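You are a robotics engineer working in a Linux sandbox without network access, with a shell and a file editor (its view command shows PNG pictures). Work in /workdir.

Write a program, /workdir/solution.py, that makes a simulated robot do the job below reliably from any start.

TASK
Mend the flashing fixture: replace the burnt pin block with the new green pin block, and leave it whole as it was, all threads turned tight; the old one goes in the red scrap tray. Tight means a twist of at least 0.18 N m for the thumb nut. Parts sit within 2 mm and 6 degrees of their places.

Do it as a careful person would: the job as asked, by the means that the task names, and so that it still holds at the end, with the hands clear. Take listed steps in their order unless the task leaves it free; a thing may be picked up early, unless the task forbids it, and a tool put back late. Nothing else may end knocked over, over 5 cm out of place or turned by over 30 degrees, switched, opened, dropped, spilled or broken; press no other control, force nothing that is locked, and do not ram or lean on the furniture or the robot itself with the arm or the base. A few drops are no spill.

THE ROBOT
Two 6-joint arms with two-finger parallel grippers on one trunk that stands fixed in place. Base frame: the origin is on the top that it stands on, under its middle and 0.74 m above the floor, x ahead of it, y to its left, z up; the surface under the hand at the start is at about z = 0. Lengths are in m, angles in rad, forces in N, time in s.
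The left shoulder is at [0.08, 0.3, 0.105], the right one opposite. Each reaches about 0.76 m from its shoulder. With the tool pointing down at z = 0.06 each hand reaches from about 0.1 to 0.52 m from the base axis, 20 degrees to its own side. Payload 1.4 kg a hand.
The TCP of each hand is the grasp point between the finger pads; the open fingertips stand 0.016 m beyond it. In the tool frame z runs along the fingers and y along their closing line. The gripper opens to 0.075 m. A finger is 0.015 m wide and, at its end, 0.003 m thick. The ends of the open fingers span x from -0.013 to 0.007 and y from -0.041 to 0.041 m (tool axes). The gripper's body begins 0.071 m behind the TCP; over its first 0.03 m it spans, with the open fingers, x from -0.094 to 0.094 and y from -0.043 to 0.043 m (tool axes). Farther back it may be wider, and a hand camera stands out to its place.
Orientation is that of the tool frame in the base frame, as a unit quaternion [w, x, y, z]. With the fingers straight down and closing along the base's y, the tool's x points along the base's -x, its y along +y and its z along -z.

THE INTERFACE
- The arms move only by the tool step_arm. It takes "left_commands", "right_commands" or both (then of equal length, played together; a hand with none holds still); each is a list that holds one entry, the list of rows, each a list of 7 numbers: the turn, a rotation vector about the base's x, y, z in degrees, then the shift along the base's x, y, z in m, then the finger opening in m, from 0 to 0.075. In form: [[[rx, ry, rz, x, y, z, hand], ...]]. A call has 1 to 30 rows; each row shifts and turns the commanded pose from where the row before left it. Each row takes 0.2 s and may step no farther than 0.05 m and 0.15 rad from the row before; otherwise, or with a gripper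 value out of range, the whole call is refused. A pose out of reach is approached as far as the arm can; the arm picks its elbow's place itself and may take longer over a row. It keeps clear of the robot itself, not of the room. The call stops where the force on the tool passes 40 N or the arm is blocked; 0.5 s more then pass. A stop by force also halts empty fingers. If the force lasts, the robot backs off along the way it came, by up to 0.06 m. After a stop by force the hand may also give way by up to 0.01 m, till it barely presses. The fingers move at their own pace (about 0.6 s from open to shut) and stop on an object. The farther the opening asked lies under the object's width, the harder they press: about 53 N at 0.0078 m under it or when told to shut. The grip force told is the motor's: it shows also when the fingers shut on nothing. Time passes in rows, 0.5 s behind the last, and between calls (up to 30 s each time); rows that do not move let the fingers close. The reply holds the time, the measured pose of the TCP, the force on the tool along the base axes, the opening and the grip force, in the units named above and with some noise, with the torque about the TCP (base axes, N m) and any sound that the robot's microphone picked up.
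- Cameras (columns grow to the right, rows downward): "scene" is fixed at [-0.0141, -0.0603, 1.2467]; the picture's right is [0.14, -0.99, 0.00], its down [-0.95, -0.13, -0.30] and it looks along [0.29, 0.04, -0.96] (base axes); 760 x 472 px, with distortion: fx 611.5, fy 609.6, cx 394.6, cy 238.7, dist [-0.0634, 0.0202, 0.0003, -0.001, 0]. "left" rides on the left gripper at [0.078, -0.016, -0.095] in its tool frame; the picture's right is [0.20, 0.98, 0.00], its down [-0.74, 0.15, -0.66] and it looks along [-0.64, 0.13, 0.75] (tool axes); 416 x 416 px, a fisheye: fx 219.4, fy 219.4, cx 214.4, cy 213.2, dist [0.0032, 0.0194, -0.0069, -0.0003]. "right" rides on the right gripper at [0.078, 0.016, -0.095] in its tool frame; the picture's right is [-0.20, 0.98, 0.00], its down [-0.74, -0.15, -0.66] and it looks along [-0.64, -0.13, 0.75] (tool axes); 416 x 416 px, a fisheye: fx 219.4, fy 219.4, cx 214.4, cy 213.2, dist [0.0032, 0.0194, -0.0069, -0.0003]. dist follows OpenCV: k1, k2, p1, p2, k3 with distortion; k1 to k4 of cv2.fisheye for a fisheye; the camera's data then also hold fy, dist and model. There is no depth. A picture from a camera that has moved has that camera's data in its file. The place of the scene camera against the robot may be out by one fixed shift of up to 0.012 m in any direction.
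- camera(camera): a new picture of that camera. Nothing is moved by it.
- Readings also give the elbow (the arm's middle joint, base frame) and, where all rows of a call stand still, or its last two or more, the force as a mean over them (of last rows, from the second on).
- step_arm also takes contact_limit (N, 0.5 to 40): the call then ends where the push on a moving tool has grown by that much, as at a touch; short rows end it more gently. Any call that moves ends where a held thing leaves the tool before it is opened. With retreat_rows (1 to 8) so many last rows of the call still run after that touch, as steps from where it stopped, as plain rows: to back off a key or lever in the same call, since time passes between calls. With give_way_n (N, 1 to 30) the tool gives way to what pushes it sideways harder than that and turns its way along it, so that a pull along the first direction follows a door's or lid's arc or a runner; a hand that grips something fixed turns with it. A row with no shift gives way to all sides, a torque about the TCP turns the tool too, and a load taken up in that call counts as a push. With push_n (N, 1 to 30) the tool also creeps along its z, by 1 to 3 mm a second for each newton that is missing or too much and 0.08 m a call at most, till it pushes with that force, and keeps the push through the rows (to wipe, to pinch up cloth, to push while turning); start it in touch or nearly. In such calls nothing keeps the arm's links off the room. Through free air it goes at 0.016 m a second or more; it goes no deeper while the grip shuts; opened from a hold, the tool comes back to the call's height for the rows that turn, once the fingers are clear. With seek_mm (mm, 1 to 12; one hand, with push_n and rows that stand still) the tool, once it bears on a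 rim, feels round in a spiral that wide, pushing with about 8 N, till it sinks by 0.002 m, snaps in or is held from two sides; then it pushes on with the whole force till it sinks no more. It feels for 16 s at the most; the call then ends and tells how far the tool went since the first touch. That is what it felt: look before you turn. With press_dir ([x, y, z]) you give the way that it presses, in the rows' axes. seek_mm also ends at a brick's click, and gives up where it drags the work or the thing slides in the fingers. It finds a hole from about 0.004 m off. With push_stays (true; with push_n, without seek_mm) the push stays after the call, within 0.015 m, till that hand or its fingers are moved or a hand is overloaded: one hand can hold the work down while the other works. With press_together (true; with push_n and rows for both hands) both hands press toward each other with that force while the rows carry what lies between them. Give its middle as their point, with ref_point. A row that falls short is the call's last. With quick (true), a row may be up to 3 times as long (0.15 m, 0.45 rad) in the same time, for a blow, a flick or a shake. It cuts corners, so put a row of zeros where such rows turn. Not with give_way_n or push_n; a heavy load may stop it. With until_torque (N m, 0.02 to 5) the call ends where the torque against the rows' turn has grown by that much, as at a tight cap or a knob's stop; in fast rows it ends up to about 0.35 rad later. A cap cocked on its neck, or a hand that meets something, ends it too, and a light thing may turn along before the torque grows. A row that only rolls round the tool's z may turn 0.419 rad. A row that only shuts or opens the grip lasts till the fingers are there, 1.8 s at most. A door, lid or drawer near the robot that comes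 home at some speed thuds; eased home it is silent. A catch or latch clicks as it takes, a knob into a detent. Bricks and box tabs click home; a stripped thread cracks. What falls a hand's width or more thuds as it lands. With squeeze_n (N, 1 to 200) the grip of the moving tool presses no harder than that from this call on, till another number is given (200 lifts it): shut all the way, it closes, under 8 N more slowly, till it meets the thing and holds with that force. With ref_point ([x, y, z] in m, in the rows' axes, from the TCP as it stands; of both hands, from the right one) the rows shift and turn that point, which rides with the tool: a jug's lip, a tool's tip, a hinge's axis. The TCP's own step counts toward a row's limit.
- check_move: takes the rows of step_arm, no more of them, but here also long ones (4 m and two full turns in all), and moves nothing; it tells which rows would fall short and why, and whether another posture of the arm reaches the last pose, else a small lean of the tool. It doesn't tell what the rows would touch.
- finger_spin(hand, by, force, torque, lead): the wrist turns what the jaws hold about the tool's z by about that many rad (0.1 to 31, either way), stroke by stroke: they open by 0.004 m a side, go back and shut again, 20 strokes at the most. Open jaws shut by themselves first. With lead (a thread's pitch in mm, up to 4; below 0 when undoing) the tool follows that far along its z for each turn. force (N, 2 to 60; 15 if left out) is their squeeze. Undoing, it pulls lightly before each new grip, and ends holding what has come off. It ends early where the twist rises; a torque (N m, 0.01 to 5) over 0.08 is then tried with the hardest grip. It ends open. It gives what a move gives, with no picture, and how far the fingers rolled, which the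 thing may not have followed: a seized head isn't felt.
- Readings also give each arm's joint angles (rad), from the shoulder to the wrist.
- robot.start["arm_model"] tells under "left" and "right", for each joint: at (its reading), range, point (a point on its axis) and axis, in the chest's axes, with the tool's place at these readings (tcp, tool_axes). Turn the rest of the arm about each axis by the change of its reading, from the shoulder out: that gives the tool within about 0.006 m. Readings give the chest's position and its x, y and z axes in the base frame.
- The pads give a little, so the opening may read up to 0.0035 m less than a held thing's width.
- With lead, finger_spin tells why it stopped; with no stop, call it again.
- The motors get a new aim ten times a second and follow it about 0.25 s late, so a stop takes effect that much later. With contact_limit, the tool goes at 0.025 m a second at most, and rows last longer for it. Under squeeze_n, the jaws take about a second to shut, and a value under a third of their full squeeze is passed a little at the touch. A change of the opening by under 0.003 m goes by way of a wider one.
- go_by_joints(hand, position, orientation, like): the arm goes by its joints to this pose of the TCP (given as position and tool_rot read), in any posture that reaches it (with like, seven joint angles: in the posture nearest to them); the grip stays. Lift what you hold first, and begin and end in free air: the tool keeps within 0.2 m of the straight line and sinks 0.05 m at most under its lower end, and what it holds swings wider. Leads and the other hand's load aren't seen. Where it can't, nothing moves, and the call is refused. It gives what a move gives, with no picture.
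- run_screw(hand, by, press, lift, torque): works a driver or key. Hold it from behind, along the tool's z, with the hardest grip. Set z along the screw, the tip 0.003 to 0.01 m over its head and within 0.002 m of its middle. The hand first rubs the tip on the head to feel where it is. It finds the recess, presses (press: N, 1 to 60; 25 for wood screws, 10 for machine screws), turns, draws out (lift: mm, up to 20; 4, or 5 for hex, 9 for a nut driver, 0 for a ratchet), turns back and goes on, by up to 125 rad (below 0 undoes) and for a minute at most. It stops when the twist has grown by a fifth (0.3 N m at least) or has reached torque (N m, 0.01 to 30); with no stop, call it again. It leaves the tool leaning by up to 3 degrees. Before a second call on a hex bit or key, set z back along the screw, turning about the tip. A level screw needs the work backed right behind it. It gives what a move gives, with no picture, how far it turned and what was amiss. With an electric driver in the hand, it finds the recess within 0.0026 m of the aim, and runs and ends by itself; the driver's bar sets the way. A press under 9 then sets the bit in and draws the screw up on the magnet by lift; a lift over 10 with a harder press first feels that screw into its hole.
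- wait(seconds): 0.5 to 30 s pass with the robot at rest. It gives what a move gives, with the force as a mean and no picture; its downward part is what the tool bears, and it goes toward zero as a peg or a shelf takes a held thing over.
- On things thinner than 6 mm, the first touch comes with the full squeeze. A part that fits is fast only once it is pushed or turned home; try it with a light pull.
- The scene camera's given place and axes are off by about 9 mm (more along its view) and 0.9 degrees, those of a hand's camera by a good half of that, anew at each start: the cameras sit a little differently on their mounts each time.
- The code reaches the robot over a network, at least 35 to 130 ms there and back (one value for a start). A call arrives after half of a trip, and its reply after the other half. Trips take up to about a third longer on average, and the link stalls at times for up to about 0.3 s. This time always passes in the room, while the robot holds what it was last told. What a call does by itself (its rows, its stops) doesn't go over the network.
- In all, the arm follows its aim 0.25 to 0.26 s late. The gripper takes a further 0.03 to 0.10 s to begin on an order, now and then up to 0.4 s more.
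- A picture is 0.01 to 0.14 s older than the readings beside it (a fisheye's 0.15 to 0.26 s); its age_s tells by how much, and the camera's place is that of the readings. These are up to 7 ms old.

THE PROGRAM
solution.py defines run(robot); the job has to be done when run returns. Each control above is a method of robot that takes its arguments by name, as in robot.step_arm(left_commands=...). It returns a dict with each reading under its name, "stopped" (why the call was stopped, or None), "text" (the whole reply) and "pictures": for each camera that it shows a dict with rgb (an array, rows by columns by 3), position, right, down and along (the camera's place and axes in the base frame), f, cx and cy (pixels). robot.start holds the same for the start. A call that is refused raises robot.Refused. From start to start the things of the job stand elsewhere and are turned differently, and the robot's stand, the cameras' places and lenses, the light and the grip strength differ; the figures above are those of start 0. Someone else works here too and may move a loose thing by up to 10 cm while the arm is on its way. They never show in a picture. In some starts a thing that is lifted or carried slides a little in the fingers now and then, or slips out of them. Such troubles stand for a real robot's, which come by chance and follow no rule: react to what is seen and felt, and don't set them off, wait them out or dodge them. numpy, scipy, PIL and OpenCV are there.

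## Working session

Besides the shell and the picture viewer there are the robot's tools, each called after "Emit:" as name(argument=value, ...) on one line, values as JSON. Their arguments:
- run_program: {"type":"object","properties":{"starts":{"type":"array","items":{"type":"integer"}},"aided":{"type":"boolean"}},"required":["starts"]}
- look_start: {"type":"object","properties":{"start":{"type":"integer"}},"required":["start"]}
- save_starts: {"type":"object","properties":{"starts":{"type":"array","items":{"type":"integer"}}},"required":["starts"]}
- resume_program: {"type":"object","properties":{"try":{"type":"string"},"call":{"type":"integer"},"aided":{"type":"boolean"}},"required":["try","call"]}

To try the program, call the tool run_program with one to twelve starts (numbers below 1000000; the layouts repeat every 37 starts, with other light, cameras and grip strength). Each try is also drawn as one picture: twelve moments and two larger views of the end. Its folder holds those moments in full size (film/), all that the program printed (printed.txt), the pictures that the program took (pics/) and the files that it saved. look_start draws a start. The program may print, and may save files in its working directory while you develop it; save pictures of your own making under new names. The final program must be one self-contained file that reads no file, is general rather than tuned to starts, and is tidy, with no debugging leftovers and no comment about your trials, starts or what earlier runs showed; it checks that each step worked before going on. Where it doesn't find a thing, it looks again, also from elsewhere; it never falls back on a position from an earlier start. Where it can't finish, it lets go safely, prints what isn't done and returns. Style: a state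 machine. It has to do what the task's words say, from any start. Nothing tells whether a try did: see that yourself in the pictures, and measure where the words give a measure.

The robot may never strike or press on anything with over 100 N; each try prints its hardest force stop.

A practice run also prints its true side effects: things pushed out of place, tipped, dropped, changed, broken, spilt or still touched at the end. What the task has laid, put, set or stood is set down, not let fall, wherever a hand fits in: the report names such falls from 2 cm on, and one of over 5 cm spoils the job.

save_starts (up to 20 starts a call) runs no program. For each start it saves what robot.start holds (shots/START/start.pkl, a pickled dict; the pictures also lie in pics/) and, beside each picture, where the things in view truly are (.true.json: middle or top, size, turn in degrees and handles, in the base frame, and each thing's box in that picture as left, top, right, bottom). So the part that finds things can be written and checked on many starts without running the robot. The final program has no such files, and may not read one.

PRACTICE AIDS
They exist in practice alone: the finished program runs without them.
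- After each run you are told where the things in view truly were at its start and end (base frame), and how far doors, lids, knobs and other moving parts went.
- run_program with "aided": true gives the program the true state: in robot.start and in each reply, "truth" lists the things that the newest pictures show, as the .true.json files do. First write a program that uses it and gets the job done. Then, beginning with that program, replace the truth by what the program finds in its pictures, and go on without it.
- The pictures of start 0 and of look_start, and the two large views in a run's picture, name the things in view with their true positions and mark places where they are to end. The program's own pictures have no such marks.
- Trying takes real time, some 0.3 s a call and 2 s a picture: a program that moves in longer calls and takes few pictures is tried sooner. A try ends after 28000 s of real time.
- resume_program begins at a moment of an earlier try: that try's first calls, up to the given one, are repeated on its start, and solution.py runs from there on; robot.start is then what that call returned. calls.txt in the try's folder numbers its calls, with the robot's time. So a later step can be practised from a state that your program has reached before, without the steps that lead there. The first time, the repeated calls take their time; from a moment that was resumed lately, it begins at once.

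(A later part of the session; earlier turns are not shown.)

```bash
cd /workdir; cat dev/src/a_geometry.py dev/src/b_shapes.py dev/src/c_pictures.py
```

```text
from collections import Counter, namedtuple
from contextlib import suppress

import cv2
import numpy as np
from scipy.ndimage import gaussian_filter1d
from scipy.spatial.transform import Rotation

# ---------------------------------------------------------------- geometry

DOWN = np.diag([-1.0, 1.0, -1.0])  # tool pointing down, closing along y
UP = np.array([0.0, 0.0, 1.0])
DEG = np.pi / 180


class Trouble(Exception):
    """A step did not come out as it should."""


def rot(vector):
    return Rotation.from_rotvec(vector).as_matrix()


def rotvec(matrix):
    return Rotation.from_matrix(matrix).as_rotvec()


def rot_z(angle):
    return rot(UP * angle)


def pose(position=(0, 0, 0), turn=None):
    result = np.eye(4)
    result[:3, 3] = position
    if turn is not None:
        result[:3, :3] = turn
    return result


def flat_pose(x, y, z=0.0, yaw=0.0):
    return pose((x, y, z), rot_z(yaw))


def inv(frame):
    return pose(-frame[:3, :3].T @ frame[:3, 3], frame[:3, :3].T)


def apply(frame, points):
    return np.asarray(points) @ frame[:3, :3].T + frame[:3, 3]


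def moved(frame, step):
    """The frame shifted by step[:3] and turned about its own origin by step[3:]."""
    return pose(frame[:3, 3] + step[:3], rot(step[3:]) @ frame[:3, :3])


def raised(frame, height):
    return pose(UP * height) @ frame


def gap(goal, frame):
    """The step that takes frame to goal."""
    return np.r_[goal[:3, 3] - frame[:3, 3], rotvec(goal[:3, :3] @ frame[:3, :3].T)]


def yaw_of(frame):
    return np.arctan2(frame[1, 0] - frame[0, 1], frame[0, 0] + frame[1, 1])


def tilt_of(frame):
    return np.arccos(np.clip(frame[2, 2], -1, 1))


def levelled(frame, z):
    return flat_pose(frame[0, 3], frame[1, 3], z, yaw_of(frame))


def wrap(angle, period=2 * np.pi):
    return (angle + period / 2) % period - period / 2


def norm(vectors):
    return np.linalg.norm(vectors, axis=-1)


def unit(vectors):
    return vectors / (norm(vectors)[..., None] + 1e-12)


def squared_up(matrix):
    u, _, vt = np.linalg.svd(matrix)
    return u @ vt


def spread(*sigmas):
    """Covariance of a step, from three shifts in mm and three turns in degrees."""
    return np.diag((np.array(sigmas) * np.repeat([1e-3, DEG], 3)) ** 2)


# ---------------------------------------------------------------- shapes

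class Box:
    """An upright box in a part's frame. Its edges are looked for only if it has a hue."""

    def __init__(self, hue, half, z0, z1, at=(0, 0), bevel=0.0):
        self.hue, self.bevel = hue, bevel
        self.lo = np.array([at[0] - half[0], at[1] - half[1], z0])
        self.hi = np.array([at[0] + half[0], at[1] + half[1], z1])
        axes, rows = np.eye(3), []
        for k in range(3):
            i, j = (k + 1) % 3, (k + 2) % 3
            count = max(2, round((self.hi[k] - self.lo[k]) / 0.002))
            for si, sj in ((-1, -1), (-1, 1), (1, -1), (1, 1)):
                corner = np.where(axes[i] * si + axes[j] * sj > 0, self.hi, self.lo)
                for t in np.arange(1, count) / count:
                    point = corner + axes[k] * t * (self.hi[k] - self.lo[k])
                    rows.append((point, axes[k], axes[i] * si, axes[j] * sj))
        self.samples = [np.array(column) for column in zip(*rows)]

    def edges(self, eye):
        return facing_edges(eye, *self.samples, self.bevel)

    def hides(self, eye, points, grow):
        way = points - eye
        way[np.abs(way) < 1e-9] = 1e-9
        a, b = (self.lo - grow - eye) / way, (self.hi + grow - eye) / way
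        enter, leave = np.minimum(a, b).max(1), np.maximum(a, b).min(1)
        return (enter < leave) & (enter < 1) & (leave > 0)

    def distance(self, points):
        return norm(np.maximum(np.maximum(self.lo - points, points - self.hi), 0))


class Tub(Box):
    """A box that is open at the top."""

    def __init__(self, hue, half, height, wall):
        super().__init__(hue, (half, half), 0, height, bevel=wall)
        self.walls = [Box(None, np.roll((wall / 2, half), k), 0, height, np.roll((side * (half - wall / 2), 0), k))
                      for k in (0, 1) for side in (-1, 1)]

    def hides(self, eye, points, grow):
        return np.any([wall.hides(eye, points, grow) for wall in self.walls], axis=0)

    def distance(self, points):
        return np.min([wall.distance(points) for wall in self.walls], axis=0)


class Cylinder:
    """An upright cylinder in a part's frame."""

    def __init__(self, hue, radius, z0, z1, at=(0, 0)):
        self.hue, self.radius, self.z0, self.z1 = hue, radius, z0, z1
        self.at = np.array([at[0], at[1], 0.0])
        out = circle(max(12, int(2 * np.pi * radius / 0.0015)))
        ring, ups = self.at + out * radius, np.tile(UP, (len(out), 1))
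        out = np.vstack([out, out])
        self.samples = [np.vstack([ring + UP * z1, ring + UP * z0]), np.cross(UP, out), out,
                        np.vstack([ups, -ups])]

    def edges(self, eye):
        found = [facing_edges(eye, *self.samples, 0.0)]
        side = (eye - self.at)[:2]
        heights = np.arange(self.z0 + 0.001, self.z1 - 0.0005, 0.002)
        if norm(side) > 2 * self.radius:
            for sign in (-1, 1):
                angle = np.arctan2(side[1], side[0]) + sign * np.arccos(self.radius / norm(side))
                out = np.tile([np.cos(angle), np.sin(angle), 0], (len(heights), 1))
                found.append((self.at + out * self.radius + np.outer(heights, UP),
                              np.tile(UP, (len(heights), 1)), out, np.ones(len(heights), bool)))
        return [np.concatenate(column) for column in zip(*found)]

    def hides(self, eye, points, grow):
        way, eye = points - eye, eye - self.at
        way[np.abs(way) < 1e-9] = 1e-9
        a, b = (self.z0 - grow - eye[2]) / way[:, 2], (self.z1 + grow - eye[2]) / way[:, 2]
        enter, leave = np.maximum(np.minimum(a, b), 0), np.minimum(np.maximum(a, b), 1)
        nearest = np.clip(-(way[:, :2] @ eye[:2]) / (way[:, :2] ** 2).sum(1), enter, leave)
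        return (enter < leave) & (norm(eye[:2] + nearest[:, None] * way[:, :2]) < self.radius + grow)

    def distance(self, points):
        return np.hypot(np.maximum(norm((points - self.at)[:, :2]) - self.radius, 0),
                        np.maximum(np.maximum(self.z0 - points[:, 2], points[:, 2] - self.z1), 0))


class Turned:
    """A solid that lies at some frame within the part's."""

    def __init__(self, solid, frame):
        self.solid, self.frame, self.back, self.hue = solid, frame, inv(frame), solid.hue
        self.samples = [apply(frame, solid.samples[0])]

    def edges(self, eye):
        points, along, out, rim = self.solid.edges(apply(self.back, eye))
        return apply(self.frame, points), along @ self.back[:3, :3], out @ self.back[:3, :3], rim

    def hides(self, eye, points, grow):
        return self.solid.hides(apply(self.back, eye), apply(self.back, points), grow)

    def distance(self, points):
        return self.solid.distance(apply(self.back, points))


def circle(count):
    angles = np.linspace(0, 2 * np.pi, count, endpoint=False)
    return np.column_stack([np.cos(angles), np.sin(angles), np.zeros(count)])


def facing_edges(eye, points, along, face_a, face_b, bevel):
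    """Edge points that face the eye: place, direction, outward normal, whether on the outline."""
    view = unit(eye - points)
    a, b = (view * face_a).sum(1), (view * face_b).sum(1)
    out = unit(np.cross(along, view))
    out *= np.sign((out * (face_a + face_b)).sum(1))[:, None]
    rim = (a > 0) != (b > 0)
    keep = rim | ((a > 0.15) & (b > 0.15))
    points = points + bevel * (np.where(rim[:, None], out, unit(face_a + face_b)) - face_a - face_b)
    return points[keep], along[keep], out[keep], rim[keep]


# Each shape is a list of solids around its own foot, the one that is easiest to spot first.
# The fixture's long side runs along y.
STUD_Y, STUD_SHOULDER, STUD_TOP = 0.056, 0.057, 0.071
BASE = [Box("blue", (0.045, 0.08), 0, 0.018, bevel=0.0015), Box(None, (0.012, 0.102), 0, 0.004),
        Box("not blue", (0.0248, 0.0248), 0.018, 0.022),
        *(Cylinder(hue, radius, z0, z1, (0, y)) for y in (-STUD_Y, STUD_Y) for hue, radius, z0, z1 in
          ((None, 0.008, 0.018, 0.03), ("not blue", 0.008, 0.0339, 0.034), (None, 0.003, 0.034, STUD_TOP)))]
PLATE = [Box("tan", (0.025, 0.072), 0, 0.006)]
BRIDGE = [Box("red", (0.011, 0.07), 0.0093, 0.019, bevel=0.0005),
          *(Box(None, (0.01, 0.003), 0, 0.008, (0, y)) for y in (-0.066, 0.066))]
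NUT, NUT_COLLAR = [Cylinder("brass", 0.0128, 0.004, 0.014)], Cylinder("brass", 0.0065, 0, 0.003)
BOARD_DISC = 0.0028
BOARD = [Box("tape", (0.0075, 0.0033), 0.003, 0.008, (0.0012, 0.0105)), Cylinder("white", 0.0175, 0.0027, BOARD_DISC),
         Box(None, (0.0075, 0.0102), 0.003, 0.008, (0.001, -0.003)), Cylinder(None, 0.0045, 0.003, 0.007, (-0.0105, 0))]
NEW_BLOCK = [Box("green", (0.021, 0.021), 0, 0.015)]
OLD_BLOCK = [Box("brown", (0.021, 0.021), 0, 0.015)]
TRAY = [Tub("red", 0.055, 0.028, 0.003)]
POSTS = np.array([[0.02, 0.0], [0.08, 0.3], [0.08, -0.3]])  # the scene camera's pole and the shoulders

# A finger in the tool frame: z, x of its far edge, its thickness. The near edge is straight.
FINGER = np.array([[0.016, -0.0057, 0.0026], [0.0, -0.0202, 0.0055], [-0.012, -0.0312, 0.0077],
                   [-0.025, -0.0429, 0.0132], [-0.05, -0.0655, 0.0237], [-0.06, -0.074, 0.026]])
FINGER_NEAR = 0.0057
FINGER_TIP = 0.016
FINGER_REACH = 0.017  # from the TCP to where the fingertips touch


def finger_edges(z, opening, side):
    """Points at heights z on a finger's outer, near and far edge."""
    far, thick = (np.interp(-z, -FINGER[:, 0], FINGER[:, k]) for k in (1, 2))
    slope = np.clip(0.002 - z, 0, None) * 0.062
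    near = np.full(len(z), FINGER_NEAR)
    return [np.column_stack([x, side * (opening / 2 + y), z])
            for x, y in ((near, thick), (near, slope), (far, slope))]


def hand_points(opening):
    """Points in the tool frame that enclose the fingers, the gripper's body and its camera."""
    heights = np.arange(FINGER_REACH, -0.06, -0.004)
    points = []
    for side in (-1, 1):
        outer, near, _ = finger_edges(heights, opening, side)
        back = np.interp(heights, (-0.044, FINGER_REACH), (-0.094, -0.008))
        for edge in (outer, near):
            points += [edge + np.outer(share * (back - FINGER_NEAR), (1, 0, 0)) for share in (0, 0.5, 1)]
        points.append([[x, side * y, z] for x, y, z in ((-0.094, 0.05, -0.071), (0.01, 0.05, -0.071),
                                                        (0.1, 0.03, -0.075), (0.1, 0.03, -0.11))])
    return np.vstack(points)


def shape_points(shape):
    return np.vstack([solid.samples[0][::2] for solid in shape])


def clearance(points, parts):
    """The least distance between the points and the parts, given as (shape, frame)."""
    return min((solid.distance(apply(inv(frame), points)).min(initial=1)
                for shape, frame in parts for solid in shape), default=1)


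# ---------------------------------------------------------------- pictures

# Hue angle, its tolerance and the least saturation, in white-balanced log colour.
HUES = {"blue": (140, 45, 0.12), "tan": (-75, 35, 0.2), "brass": (-70, 35, 0.2),
        "tape": (-78, 30, 0.4), "brown": (-60, 40, 0.15), "red": (-5, 35, 0.35), "green": (-150, 35, 0.3)}
CELL = 0.002
BENCH_CELLS = np.stack(np.meshgrid(np.arange(0.06, 0.56, CELL), np.arange(-0.44, 0.44, CELL), [0.0],
                                   indexing="ij"), -1)[:, :, 0]


class Picture:
    """One picture with its lens, balanced on the grey of the bench mat."""

    def __init__(self, shot):
        self.rgb = np.asarray(shot["rgb"])
        self.size = np.array(self.rgb.shape[1::-1])
        self.focal = np.array([shot["f"], shot.get("fy", shot["f"])])
        self.centre = np.array([shot["cx"], shot["cy"]])
        self.dist = np.array(shot.get("dist", np.zeros(5)), float)
        self.fisheye = shot.get("model") == "fisheye"
        self.told = pose(shot["position"],
                         squared_up(np.column_stack([shot["right"], shot["down"], shot["along"]])))
        self.camera = self.told
        self.pixels = np.stack(np.meshgrid(*map(np.arange, self.size)), -1)
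        self.clear = ((self.pixels > 1) & (self.pixels < self.size - 2)).all(-1)
        if self.fisheye:
            self.clear &= norm(self.pixels - self.centre) < 1.04 * self.focal[0]
        self.image = self.rgb.astype(np.float32) / self.mat_colour().astype(np.float32)
        logs = np.log(cv2.GaussianBlur(self.image, (0, 0), 0.7) + 0.06)
        self.chroma = logs[..., [0, 2]] - logs[..., 1:2]
        self.maps = {}
        self.carried = []  # the load in the fingers, as (shape, frame)
        self.oriented = False  # whether the camera's place was checked on the fixture

    def mat_colour(self):
        pixels = self.pixels[::4, ::4][self.clear[::4, ::4]]
        spots = self.on_plane(pixels, 0.0)
        colours = cv2.blur(self.rgb, (3, 3))[pixels[:, 1], pixels[:, 0]] + 1.0
        keep = ((spots[:, 0] > 0) & (spots[:, 0] < 0.43) & (np.abs(spots[:, 1]) < 0.45)
                & (colours.min(1) > 45) & (colours.max(1) < 245))
        colours = colours[keep] if keep.sum() > 50 else colours
        chroma = np.log(colours[:, [0, 2]] / colours[:, 1:2])
        mode = np.median(chroma, 0)
        for width in (0.2, 0.1, 0.05):
            weights = np.exp(-0.5 * (norm(chroma - mode) / width) ** 2) + 1e-9
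            mode = np.average(chroma, 0, weights)
        return np.average(colours[:, 1], 0, weights) * np.exp([mode[0], 0, mode[1]])

    def project(self, points):
        """Pixels of points given in the camera's frame."""
        x, y, z, k = points[..., 0], points[..., 1], points[..., 2], self.dist
        if self.fisheye:
            radius = np.hypot(x, y) + 1e-12
            angle = np.minimum(np.arctan2(radius, z), 1.5)
            q = angle * angle
            gain = angle * (1 + q * (k[0] + q * (k[1] + q * (k[2] + q * k[3])))) / radius
            return np.stack([x * gain, y * gain], -1) * self.focal + self.centre
        x, y = x / z, y / z
        q = x * x + y * y
        gain = 1 + q * (k[0] + q * (k[1] + q * k[4]))
        return np.stack([x * gain + 2 * k[2] * x * y + k[3] * (q + 2 * x * x),
                         y * gain + 2 * k[3] * x * y + k[2] * (q + 2 * y * y)], -1) * self.focal + self.centre

    def where(self, points):
        """Pixels of points given on the bench."""
        return self.project(apply(inv(self.camera), points))

    def on_plane(self, pixels, z):
        """Where the rays through these pixels meet the level plane at height z."""
        aim = goal = (pixels - self.centre) / self.focal
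        for _ in range(6):
            angle = norm(aim)[..., None]
            rays = np.concatenate([unit(aim) * np.sin(angle), np.cos(angle)] if self.fisheye
                                  else [aim, np.ones_like(angle)], -1)
            aim = aim + goal - (self.project(rays) - self.centre) / self.focal
        rays = rays @ self.camera[:3, :3].T
        return self.camera[:3, 3] + rays * (z - self.camera[2, 3]) / np.minimum(rays[..., 2:], -1e-3)

    def mask_hand(self, mount, opening):
        """Leave out the pixels that the hand covers."""
        covered = np.zeros(self.clear.shape, np.uint8)
        for side in (-1, 1):
            pixels = self.project(apply(inv(mount), finger_edges(FINGER[:, 0], opening, side)))
            for k in range(len(FINGER) - 1):
                corners = np.round(pixels[:, k:k + 2].reshape(-1, 2)).astype(np.int32)
                cv2.fillConvexPoly(covered, cv2.convexHull(corners), 1)
        body = [[FINGER_NEAR, y, -0.058] for y in np.linspace(-0.2, 0.2, 21)]
        line = self.project(apply(inv(mount), body))
        line = np.vstack([line, [[2000, 2000], [-2000, 2000]]])
        cv2.fillPoly(covered, [np.round(line).astype(np.int32)], 1)
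        self.clear &= cv2.dilate(covered, np.ones((3, 3))) == 0

    def hue(self, name):
        """How surely each pixel has this colour, from 0 to 1."""
        if name not in self.maps:
            if name == "white":
                least = self.image.min(2)
                sure = (np.clip((least / (cv2.GaussianBlur(least, (0, 0), 15) + 0.02) - 1.05) / 0.25, 0, 1)
                        * np.clip(2 - norm(self.chroma) / 0.15, 0, 1))
            elif name == "not blue":
                sure = 1 - self.hue("blue")
            else:
                middle, tolerance, least = HUES[name]
                off = np.abs(wrap(np.arctan2(self.chroma[..., 1], self.chroma[..., 0]) / DEG - middle, 360))
                sure = np.clip((tolerance - off) / 15 + 0.5, 0, 1) * np.clip(norm(self.chroma) / least - 0.5, 0, 1)
            if name == "brass":
                sure = np.maximum(sure, np.clip((self.rgb[..., :2].min(-1) - 225.0) / 20, 0, 1))
            self.maps[name] = sure.astype(np.float32)
        return self.maps[name]

    def sees(self, pixels):
        index = np.clip(np.round(pixels), 0, self.size - 1).astype(int)
        return self.clear[index[..., 1], index[..., 0]]


def sample(image, pixels):
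    pixels = np.clip(pixels, -1, 5000).astype(np.float32)
    return cv2.remap(image, pixels[..., 0], pixels[..., 1], cv2.INTER_LINEAR, borderMode=cv2.BORDER_REPLICATE)


def hidden(eye, points, parts, skip=None):
    """Which points lie behind one of the parts, given as (shape, frame)."""
    result = np.zeros(len(points), bool)
    for shape, frame in parts:
        back = inv(frame)
        for solid in shape:
            if solid is not skip:
                result |= solid.hides(apply(back, eye), apply(back, points), 0.0008)
    return result


def outline(eye, parts, others=()):
    """Edge points of the parts that can be seen from eye, with their colours."""
    found = []
    for index, (shape, frame) in enumerate(parts):
        rest = list(parts[:index]) + list(parts[index + 1:]) + list(others)
        for solid in shape:
            if solid.hue:
                points, along, out, rim = solid.edges(apply(inv(frame), eye))
                points = apply(frame, points)
                ahead = points + unit(eye - points) * 0.003
                keep = ~(hidden(eye, ahead, rest) | hidden(eye, ahead, [(shape, frame)], solid))
                found.append((points[keep], along[keep] @ frame[:3, :3].T, out[keep] @ frame[:3, :3].T,
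                              rim[keep], np.full(keep.sum(), solid.hue)))
    return [np.concatenate(column) for column in zip(*found)]


def across(picture, frame, points, along, out):
    """Pixels of edge points, and their outward normals in the picture."""
    pixels = picture.project(apply(frame, points))
    tangent = picture.project(apply(frame, points + along * 1e-4)) - pixels
    normals = unit(tangent[:, ::-1] * [-1, 1])
    outward = picture.project(apply(frame, points + out * 1e-4)) - pixels
    return pixels, normals * np.where((normals * outward).sum(1) < 0, -1, 1)[:, None]


def best_peaks(offsets, slope, merit, reach):
    """The best peak of each profile of slopes, to a fraction of a pixel, and its score."""
    middle = slope[:, 6:-6]
    score = merit * (middle >= slope[:, 5:-7]) * (middle > slope[:, 7:-5]) * (middle > 0.02)
    score = score * np.minimum(middle / 0.15, 1) * np.exp(-0.5 * (offsets[6:-6] / reach) ** 2)
    rows, best = np.arange(len(score)), score.argmax(1)
    a, b, c = (slope[rows, best + k] for k in (5, 6, 7))
    fraction = np.clip(0.25 * (a - c) / np.minimum(a - 2 * b + c, -1e-9), -0.5, 0.5)
    return offsets[best + 6] + fraction, score[rows, best]


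def find_edges(picture, pixels, normals, rim, hues, reach):
    """How far along its normal each edge really lies, and how well it shows."""
    offsets = np.arange(-reach - 3, reach + 3.01, 0.5)
    lines = pixels[:, None] + offsets[:, None] * normals[:, None]
    change = gaussian_filter1d(sample(picture.image, lines), 1.2, axis=1, order=1) * 2
    light = change.mean(2)
    slope = np.sqrt(light ** 2 + 3 * ((change - light[..., None]) ** 2).mean(2))
    own = np.zeros(slope.shape)
    for hue in set(hues):
        own[hues == hue] = sample(picture.hue(hue), lines[hues == hue])
    inside, outside = (own[:, 2:-10] + own[:, 3:-9]) / 2, (own[:, 10:-2] + own[:, 9:-3]) / 2
    merit = (0.1 + inside) * np.where(rim[:, None], 1.15 - outside, 0.5 * (0.15 + outside))
    return best_peaks(offsets, slope, merit * picture.sees(lines[:, 2:-10]) * picture.sees(lines[:, 10:-2]), reach)


def adjust(picture, place, step, prior, points, normals, goal, score, reach):
    """Robust least squares on the step that brings the points onto their edges."""
    def errors(x):
        return (picture.project(apply(place(x), points)) * normals).sum(1) - goal

    error = errors(step)
    slopes = np.column_stack([(errors(step + 1e-5 * axis) - error) / 1e-5 for axis in np.eye(6)])
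    stiffness = np.linalg.inv(prior)
    for width in reach * np.array([1, 0.6, 0.4, 0.3, 0.25, 0.25]):
        weights = np.minimum(3 * score, 1) / (1 + (error / width) ** 2) ** 2 / (0.5 * reach ** 2)
        information = slopes.T @ (slopes * weights[:, None]) + stiffness
        step = step - np.linalg.solve(information, slopes.T @ (weights * error) + stiffness @ step)
        error = errors(step)
    return step, np.linalg.inv(information), (np.abs(error) < 1) & (score > 0.05)


class Fit:
    """The step, within the prior, that lays the parts' edges on those of the picture.

    place(step) is the parts' frame in the camera's. quality is the share of the outline in
    view that was met, count the number of its points.
    """

    def __init__(self, picture, place, prior, parts, others=(), step=None, reaches=(6, 4, 3, 2, 2)):
        self.step = np.zeros(6) if step is None else step
        self.covariance, self.quality, self.count = prior, 0.0, 0
        for reach in reaches:
            frame = place(self.step)
            points, along, out, rim, hues = outline(inv(frame)[:3, 3], parts, others)
            pixels, normals = across(picture, frame, points, along, out)
            keep = (picture.sees(pixels + 2 * normals) & picture.sees(pixels - 2 * normals) & (rim | (reach <= 3)))
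            points, pixels, normals, rim, hues = (x[keep] for x in (points, pixels, normals, rim, hues))
            if rim.sum() < 10:
                self.quality, self.count = 0.0, 0
                return
            shift, score = find_edges(picture, pixels, normals, rim, hues, reach)
            self.step, self.covariance, met = adjust(picture, place, self.step, prior, points, normals,
                                                     (pixels * normals).sum(1) + shift, score, reach)
            self.quality, self.count = met[rim].mean(), int(rim.sum())
        self.pixels, self.met = picture.project(apply(place(self.step), points)), met


def best_fit(picture, place, prior, parts, others, guess):
    """The fit from the expected place or, if that is poor, the best of several; guess() gives a step."""
    fit = Fit(picture, place, prior, parts, others)
    if fit.quality < 0.8:
        fit = max(fit, Fit(picture, place, prior, parts, others, guess()), key=lambda f: f.quality)
    if 0.3 < fit.quality < 0.88:
        nudges = 0.002 * np.vstack([np.eye(6)[:2], -np.eye(6)[:2]])
        fit = max(fit, *(Fit(picture, place, prior, parts, others, fit.step + nudge, (2, 2, 2)) for nudge in nudges),
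                  key=lambda f: f.quality)
    return fit


def search(picture, frame, parts, reach, yaws, others=(), grain=0.002):
    """The place near frame, on its level, where the parts' colours fit best: score and frame."""
    ticks = np.arange(-reach, reach + 1e-6, grain)
    shifts = np.array([[x, y, 0] for x in ticks for y in ticks])
    eye, best = picture.camera[:3, 3], (-1.0, frame)
    for yaw in yaws:
        turned = moved(frame, np.r_[0, 0, 0, UP * yaw])
        points, _, out, rim, hues = outline(eye, [(shape, turned @ at) for shape, at in parts], others)
        total, count = np.zeros(len(shifts)), np.zeros(len(shifts))
        for hue in set(hues[rim]):
            pick = np.flatnonzero(rim & (hues == hue))[::max(1, rim.sum() // 60)]
            inner, outer = (picture.where(points[pick] + side * 1.2 * grain * out[pick] + shifts[:, None])
                            for side in (-1, 1))
            seen = picture.sees(inner) & picture.sees(outer)
            total += (seen * (sample(picture.hue(hue), inner) - sample(picture.hue(hue), outer))).sum(1)
            count += (0.25 + 0.75 * seen).sum(1)
        scores = total / np.maximum(count, 1)
        if scores.max() > best[0]:
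            best = (scores.max(), pose(shifts[scores.argmax()]) @ turned)
    return best


def blobs(picture, hue, z, least, most, others=()):
    """Middles of the patches of this colour over the bench whose area (m²) lies in the range."""
    cells = BENCH_CELLS + UP * z
    pixels = picture.where(cells)
    patch = (sample(picture.hue(hue), pixels) > 0.5) & picture.sees(pixels)
    patch[patch] = ~hidden(picture.camera[:3, 3], cells[patch], others)
    patch = cv2.morphologyEx(patch.astype(np.uint8), cv2.MORPH_OPEN, np.ones((2, 2)))
    _, _, stats, middles = cv2.connectedComponentsWithStats(patch)
    return [cells[0, 0] + CELL * np.array([middles[k, 1], middles[k, 0], 0])
            for k in np.argsort(-stats[:, 4]) if k and least < stats[k, 4] * CELL ** 2 < most]


def bare_cells(picture, others):
    """Which cells of the bench the picture shows, and which of them are bare mat."""
    eye, pixels = picture.camera[:3, 3], picture.where(BENCH_CELLS)
    seen = picture.sees(pixels) & (norm(BENCH_CELLS - eye) < 1.8 * eye[2])
    seen[seen] = ~hidden(eye, BENCH_CELLS[seen], others)
    light = sample(cv2.GaussianBlur(picture.image.mean(2), (0, 0), 0.7), pixels)
    around = cv2.medianBlur(np.clip(light * 100, 0, 255).astype(np.uint8), 21) / 100
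    return seen, ((norm(sample(picture.chroma, pixels)) < 0.16) & (light > 0.3)
                  & (light < 1.35 * around) & (light > 0.6 * around))


def coloured_cells(picture, others):
    """Which cells of the bench show a patch of colour, well away from the parts."""
    seen = cv2.erode(bare_cells(picture, others)[0].astype(np.uint8), np.ones((7, 7)))
    coloured = norm(sample(picture.chroma, picture.where(BENCH_CELLS))) > 0.25
    return cv2.morphologyEx(seen * coloured, cv2.MORPH_OPEN, np.ones((3, 3))) > 0


def fit_mount(picture, mount, opening):
    """The camera's true place in the tool frame, from the fingers' outline; None if unclear."""
    def place(x):
        return inv(mount) @ moved(np.eye(4), x)

    heights = np.arange(0.015, -0.04, -0.002)
    points, along, out = [], [], []
    for side in (-1, 1):
        edges, beyond = finger_edges(heights, opening, side), finger_edges(heights + 1e-4, opening, side)
        for k, sign in ((0, 1), (2, -1)):
            points += list(edges[k])
            along += list(unit(beyond[k] - edges[k]))
            out += [[0, side * sign, 0]] * len(heights)
        points += [[FINGER_NEAR, side * (opening / 2 + 0.0012), FINGER_TIP]] * 4
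        along += [[0, 1, 0]] * 4
        out += [[0, 0, 1]] * 4
    points, along, out = np.array(points), np.array(along), np.array(out)
    grey, step = picture.image.mean(2), np.zeros(6)
    for reach in (30, 20, 12, 8, 5, 3, 2, 2):
        pixels, normals = across(picture, place(step), points, along, out)
        offsets = np.arange(-reach - 3, reach + 3.01, 0.5)
        lines = sample(grey, pixels[:, None] + offsets[:, None] * normals[:, None])
        slope = gaussian_filter1d(lines, 1.2, axis=1, order=1) * 2
        shift, score = best_peaks(offsets, slope, np.clip((0.8 - lines[:, 1:-11]) / 0.3, 0, 1), reach)
        step, _, met = adjust(picture, place, step, spread(6, 6, 6, 0.3, 0.3, 0.3), points, normals,
                              (pixels * normals).sum(1) + shift, score, reach)
    return inv(place(step)) if met.mean() > 0.7 else None
```

```bash
cd /workdir; cat dev/src/d_arm.py
```

```text
# ---------------------------------------------------------------- arms

class Chain:
    """Kinematics of one arm, in the base frame."""

    def __init__(self, start, hand):
        model = start["arm_model"][hand]
        chest = pose(start["chest position"], squared_up(np.array(start["chest axes"]).T))
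        used = norm(np.array(model["axis"])) > 0.5
        self.zero, self.limits = np.array(model["at"])[used], np.array(model["range"])[used]
        self.limits[2, 0] = 0.68  # with a straighter elbow the arm no longer follows its commands
        self.points = apply(chest, np.array(model["point"])[used])
        self.axes = unit(np.array(model["axis"])[used] @ chest[:3, :3].T)
        self.tool = chest @ pose(model["tcp"], squared_up(np.array(model["tool_axes"]).T))

    def forward(self, joints):
        """The tool's frame and its Jacobian."""
        frame, axes, points = np.eye(4), [], []
        for point, axis, turn in zip(self.points, self.axes, rot(self.axes * (joints - self.zero)[:, None])):
            axes.append(frame[:3, :3] @ axis)
            points.append(apply(frame, point))
            frame = frame @ pose(point - turn @ point, turn)
        frame = frame @ self.tool
        return frame, np.vstack([np.cross(axes, frame[:3, 3] - np.array(points)).T, np.array(axes).T])

    def bearing(self, position):
        way = position[:2] - self.points[0, :2]
        return np.arctan2(way[1], way[0])

    def heading(self, tool):
        """The tool's turn about the vertical, counted so that the wrist never has to pass its stop."""
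        bearing = self.bearing(tool[:3, 3])
        return bearing + wrap(yaw_of(tool[:3, :3] @ DOWN) - bearing)

    def between(self, start, goal, pace, turn):
        """Tool frames from start to goal, at most pace and turn apart."""
        ends = []
        for frame in (start, goal):
            yaw = self.heading(frame)
            ends.append(np.r_[frame[:3, 3], yaw, rotvec(frame[:3, :3] @ DOWN @ rot_z(-yaw))])
        way = ends[1] - ends[0]
        count = int(np.ceil(max(norm(way[:3]) / pace, (abs(way[3]) + norm(way[4:])) / turn, 1)))
        return [pose(x[:3], rot(x[4:]) @ rot_z(x[3]) @ DOWN) for x in np.linspace(*ends, count + 1)]

    def solve(self, tool):
        """Joint angles for this tool frame, and whether they reach it."""
        joints, bearing = self.zero.copy(), self.bearing(tool[:3, 3])
        joints[0] = bearing * self.axes[0, 2]
        joints[5] = (self.heading(tool) - bearing) * self.axes[5, 2]
        for _ in range(25):
            frame, jacobian = self.forward(joints)
            error = gap(tool, frame)
            if np.abs(error).max() < 1e-4:
                return joints, True
            step = np.linalg.solve(jacobian.T @ jacobian + 1e-5 * np.eye(6), jacobian.T @ error)
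            joints = joints + step * min(1, 0.4 / np.abs(step).max())
        return joints, False

    def slack(self, tool):
        """How far the joints stay from their stops; below zero if out of reach."""
        joints, reached = self.solve(tool)
        return min((joints - self.limits[:, 0]).min(), (self.limits[:, 1] - joints).min()) if reached else -1.0


def tool_at(position, yaw, lean=0.0):
    """A tool frame that points down, turned by yaw and leaning away from its camera by lean."""
    return pose(position, rot_z(yaw) @ rot([0, -lean, 0]) @ DOWN)


class Link:
    """The robot and its newest readings."""

    def __init__(self, robot):
        self.robot, self.reply = robot, robot.start

    def call(self, name, **arguments):
        try:
            self.reply = getattr(self.robot, name)(**arguments)
        except self.robot.Refused as refusal:
            raise Trouble(f"{name} was refused: {refusal}")
        return self.reply

    def shot(self, camera):
        return self.robot.camera(camera=camera)["pictures"][camera]


class Arm:
    """One arm. It learns from its pictures how far the true tool lies from the readings."""

    # The error is that of six joint offsets, a fixed shift, and a part that changes as it moves.
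    WANDER = spread(1.8, 1.8, 1.8, 0.5, 0.5, 0.5)
    PLAY = spread(0.6, 0.6, 0.6, 0.2, 0.2, 0.2)
    SPARE = 0.009  # the least that the fingers open beyond a thing's width

    def __init__(self, link, hand):
        start = link.robot.start
        self.link, self.hand = link, hand
        self.side = 1 if hand == "left" else -1
        self.chain = Chain(start, hand)
        self.home = self.aim = self.last_look = self.reading()
        self.opening = 0.075
        self.load = self.grip = None  # the part in the fingers, and how it was taken
        self.hold = self.first_hold = None  # its frame in the tool's, now and at first
        self.mount = inv(self.reading()) @ Picture(start["pictures"][hand]).told
        self.state = np.zeros(15)
        self.doubt = np.diag(np.r_[np.array([1, 0.7, 0.7, 2.5, 2.5, 2.5]) * DEG, 0.02, 0.02, 0.003, np.zeros(6)] ** 2)
        self.doubt[9:, 9:] = self.WANDER

    def read(self, name):
        return np.array(self.link.reply[f"{self.hand}_{name}"], float)

    def reading(self):
        return pose(self.read("position"), Rotation.from_quat(np.roll(self.read("tool_rot"), -1)).as_matrix())

    def error_map(self, reading):
        jacobian = self.chain.forward(self.chain.solve(reading)[0])[1]
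        return np.hstack([jacobian, np.eye(6)[:, :3], np.eye(6)])

    def kept(self, reading):
        """How much of the error seen in the last picture still holds at this reading."""
        step = gap(reading, self.last_look)
        return np.exp(-norm(step[:3]) / 0.25 - norm(step[3:]) / 2.0)

    def error(self, reading):
        return self.error_map(reading) @ (self.state * np.repeat([1, self.kept(reading)], [9, 6]))

    def tool(self):
        """The best guess of where the tool truly is."""
        reading = self.reading()
        return moved(reading, self.error(reading))

    def reading_for(self, tool):
        reading = tool
        for _ in range(2):
            reading = moved(tool, -self.error(reading))
        return reading

    def slack(self, tool):
        return self.chain.slack(self.reading_for(tool))

    def reachable(self, tool, margin=1.5 * DEG):
        """The tool frame, leaning outward as little as is needed to reach it; None if out of reach."""
        bearing = self.chain.bearing(tool[:3, 3])
        for lean in np.r_[0:8:1.5, 9:41:3] * DEG:
            leaning = moved(tool, np.array([0, 0, 0, np.sin(bearing), -np.cos(bearing), 0]) * lean)
            if self.slack(leaning) > margin:
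                return leaning
        return None

    def clears_body(self, tool):
        """Whether the hand can come down to this frame without meeting the robot itself."""
        goal = raised(self.reading_for(tool), -0.003)
        frames = self.chain.between(self.aim, raised(goal, 0.1), 0.1, 0.4) + [goal]
        rows = self.rows([gap(after, before) for before, after in zip(frames, frames[1:])])
        return "robot's body" not in self.link.robot.check_move(**rows)["text"]

    def path(self, start, goal, turn=0.26):
        """Tool frames that it can reach, along the straight way from start to goal."""
        frames = [self.reachable(frame) for frame in self.chain.between(start, goal, 0.02, turn)]
        if any(frame is None for frame in frames[1:]):
            raise Trouble(f"the way is out of the {self.hand} arm's reach")
        return [start] + frames[1:]

    # Looking

    def find_mount(self):
        """Measure where the camera sits, from the fingers in its picture; tells whether it could."""
        mount = fit_mount(Picture(self.link.shot(self.hand)), self.mount, float(self.read("opening")))
        if mount is not None:
            self.mount = mount
        return mount is not None

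    def look(self):
        """A picture from the hand, with the camera's place as well as it is known."""
        reading, keep = self.reading(), self.kept(self.reading())
        fade = np.repeat([1, keep], [9, 6])
        self.state, self.doubt = self.state * fade, self.doubt * np.outer(fade, fade)
        self.doubt[9:, 9:] += (1 - keep ** 2) * self.WANDER + self.PLAY
        self.last_look = reading
        picture = Picture(self.link.shot(self.hand))
        picture.mask_hand(self.mount, float(self.read("opening")))
        picture.camera = self.tool() @ self.mount
        return picture

    def tool_doubt(self):
        errors = self.error_map(self.reading())
        return errors @ self.doubt @ errors.T

    def take_bearings(self, picture, parts, others=(), least=0.55):
        """Correct the tool's place by parts whose places are known."""
        tool, prior = self.tool(), self.tool_doubt()

        def place(step):
            return inv(moved(tool, step) @ self.mount)

        def guess():
            reach, middle = np.clip(3.5 * np.sqrt(prior[0, 0] + prior[1, 1]), 0.008, 0.05), parts[0][1]
            _, seen = search(picture, middle, [(shape, inv(middle) @ at) for shape, at in parts], reach,
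                             np.array([-3, 0, 3]) * DEG, others)
            return gap(middle @ inv(seen) @ tool, tool)

        fit = best_fit(picture, place, prior, parts, others, guess)
        fit.good = fit.quality >= least and fit.count >= 30
        if fit.good:
            gain = self.doubt @ self.error_map(self.reading()).T @ np.linalg.inv(prior)
            self.state = self.state + gain @ fit.step
            self.doubt = self.doubt - gain @ (prior - fit.covariance) @ gain.T
            picture.camera = self.tool() @ self.mount
        return fit

    def find_hold(self, picture):
        """Measure how the load sits in the fingers; tells whether it could."""
        def place(step):
            return inv(self.mount) @ moved(self.first_hold, step)

        prior, parts = spread(2, 0.4, 2, 0.5, 2.5, 0.5), [(self.load.shape, np.eye(4))]
        last = gap(self.hold, self.first_hold)
        fit = Fit(picture, place, prior, parts, step=last, reaches=(4, 3, 2, 2))
        if fit.quality < 0.8:
            slides = [np.array([x, 0, z, 0, pivot * DEG, 0]) for x in (-0.004, 0, 0.004)
                      for z in (0, 0.004) for pivot in (-8, 0, 8)]
            other = max((Fit(picture, place, 4 * prior, parts, step=last + slide) for slide in slides),
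                        key=lambda f: f.quality)
            if other.quality > fit.quality + 0.1:
                fit = other
        if fit.quality >= 0.6:
            self.hold = moved(self.first_hold, fit.step)
        return fit.quality >= 0.6

    def carried(self):
        """The load as a list of (shape, frame)."""
        return [(self.load.shape, self.tool() @ self.hold)] if self.load else []

    def present_grip(self):
        return self.grip._replace(tool=inv(self.hold))

    # Moving

    def call(self, name, **arguments):
        reply = self.link.call(name, **arguments)
        if self.load and self.read("opening") < self.grip.width - 0.006:
            self.load.frame, self.load, self.aim = self.tool() @ self.hold, None, self.reading()
            raise Trouble("it slipped out of the fingers")
        return reply

    def rows(self, steps):
        return {f"{self.hand}_commands": [[[*map(float, step[3:] / DEG), *map(float, step[:3]), float(self.opening)]
                                           for step in steps]]}

    def play(self, steps, **options):
        """Run rows, given as steps; returns why they ended early, or None."""
        for first in range(0, len(steps), 30):
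            reply = self.call("step_arm", **self.rows(steps[first:first + 30]), **options)
            if reply["stopped"] or "out of reach" in reply["text"]:
                self.aim = self.reading()
                return reply["stopped"] or "out of reach"
            for step in steps[first:first + 30]:
                self.aim = moved(self.aim, step)
        return None

    def steps(self, readings, pace):
        frames = [frame for a, b in zip([self.aim] + readings, readings)
                  for frame in self.chain.between(a, b, pace, min(0.13, 8 * pace))[1:]]
        return [gap(after, before) for before, after in zip([self.aim] + frames, frames)]

    def try_move(self, *tools, pace=0.025, **options):
        """Go through these true tool frames; returns why it ended early, or None."""
        return self.play(self.steps([self.reading_for(tool) for tool in tools], pace) + [np.zeros(6)], **options)

    def move(self, *tools, **options):
        why = self.try_move(*tools, **options)
        if why:
            raise Trouble(f"the {self.hand} arm did not get through: {why}")

    def roll(self, start, end, **options):
        """Wait for the fingers to get to their opening, then turn briskly on the spot."""
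        readings = [self.reading_for(frame) for frame in self.path(start, end, 0.35)[1:]]
        steps = [gap(after, before) for before, after in zip([self.aim] + readings, readings)]
        why = self.play([np.zeros(6), *steps, np.zeros(6)], quick=True, **options)
        if why:
            raise Trouble(f"the {self.hand} wrist did not get round: {why}")

    def settle(self, tool, within=0.0007):
        """Work the tool onto this frame against the joints' friction.

        It always arrives from above: only then does it keep its line when it goes on down.
        """
        goal = self.reading_for(tool)
        if norm(gap(goal, self.aim)[:3]) > 0.003:
            self.move(tool, pace=0.004)
        for gain in (1, 0.6, 0.6, 0.6):
            error = gap(goal, self.reading())
            if norm(error[:3] * [1, 1, 0.6]) < within and norm(error[3:5]) < DEG and abs(error[5]) < 0.5 * DEG:
                break
            if norm(error[:3]) > 0.012:
                raise Trouble(f"the {self.hand} hand is held off its place")
            self.aim = moved(goal, -gain * error)
            self.move(*self.path(tool, raised(tool, 0.007))[1:], tool, pace=0.003)
        self.aim = goal

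    def lower(self, tool, expected, most=13):
        """Go down towards this frame till the tool bears on something; tells whether it does.

        Friction can pass for a touch, so one above the expected height must take a push of most.
        """
        limit, goal = 4, self.reading_for(tool)
        for _ in range(12):
            before = self.tool()[2, 3]
            why = self.try_move(tool, pace=0.002, contact_limit=limit)
            if why == "out of reach":
                raise Trouble(f"the {self.hand} arm cannot reach down there")
            if not why:
                return False
            self.aim = raised(goal, self.aim[2, 3] - goal[2, 3])
            if before - self.tool()[2, 3] < 0.0007:
                if before < expected or limit >= most:
                    break
                limit += 3
        return True

    def jiggle(self, tool):
        """Ease off and come down again, swaying about this frame's line so that the load finds its opening."""
        start, frames = raised(tool, self.tool()[2, 3] + 0.003 - tool[2, 3]), []
        for k in range(28):
            sway, way = 0.0022 * np.sin(k * np.pi / 3), 0.26 * k
            frames.append(moved(start, np.array([sway * np.cos(way), sway * np.sin(way), -0.0002 * k,
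                                                 0, 0, np.sin(0.7 * k) * DEG])))
        self.move(*frames, raised(start, -0.0056))

    def draw(self, tool):
        """Pull the load up to this frame; tells whether it came."""
        for _ in range(6):
            before = self.tool()[2, 3]
            why = self.try_move(*self.path(self.tool(), tool)[1:], pace=0.004, contact_limit=14)
            if not why or self.tool()[2, 3] - before < 0.001:
                break
        return tool[2, 3] - self.tool()[2, 3] < 0.008

    def sink_to(self, z):
        """The tool frame straight under the present one, at this height."""
        tool = self.tool()
        return raised(tool, z - tool[2, 3])

    def open(self, opening):
        self.load, self.opening = None, min(opening, 0.075)
        self.play([np.zeros(6)] * 3)

    def shut(self, squeeze):
        """Shut the fingers; returns the opening at which they stop."""
        self.opening = 0.0
        self.play([np.zeros(6)] * 6, squeeze_n=squeeze)
        return float(self.read("opening"))

    def take(self, part, grip, hold):
        self.load, self.grip, self.hold, self.first_hold = part, grip, hold, hold

    def release(self):
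        """Take the push off the load, and let go of it."""
        self.play([np.r_[0.0012 * UP, 0, 0, 0]])
        self.open(self.grip.width + self.SPARE)
```

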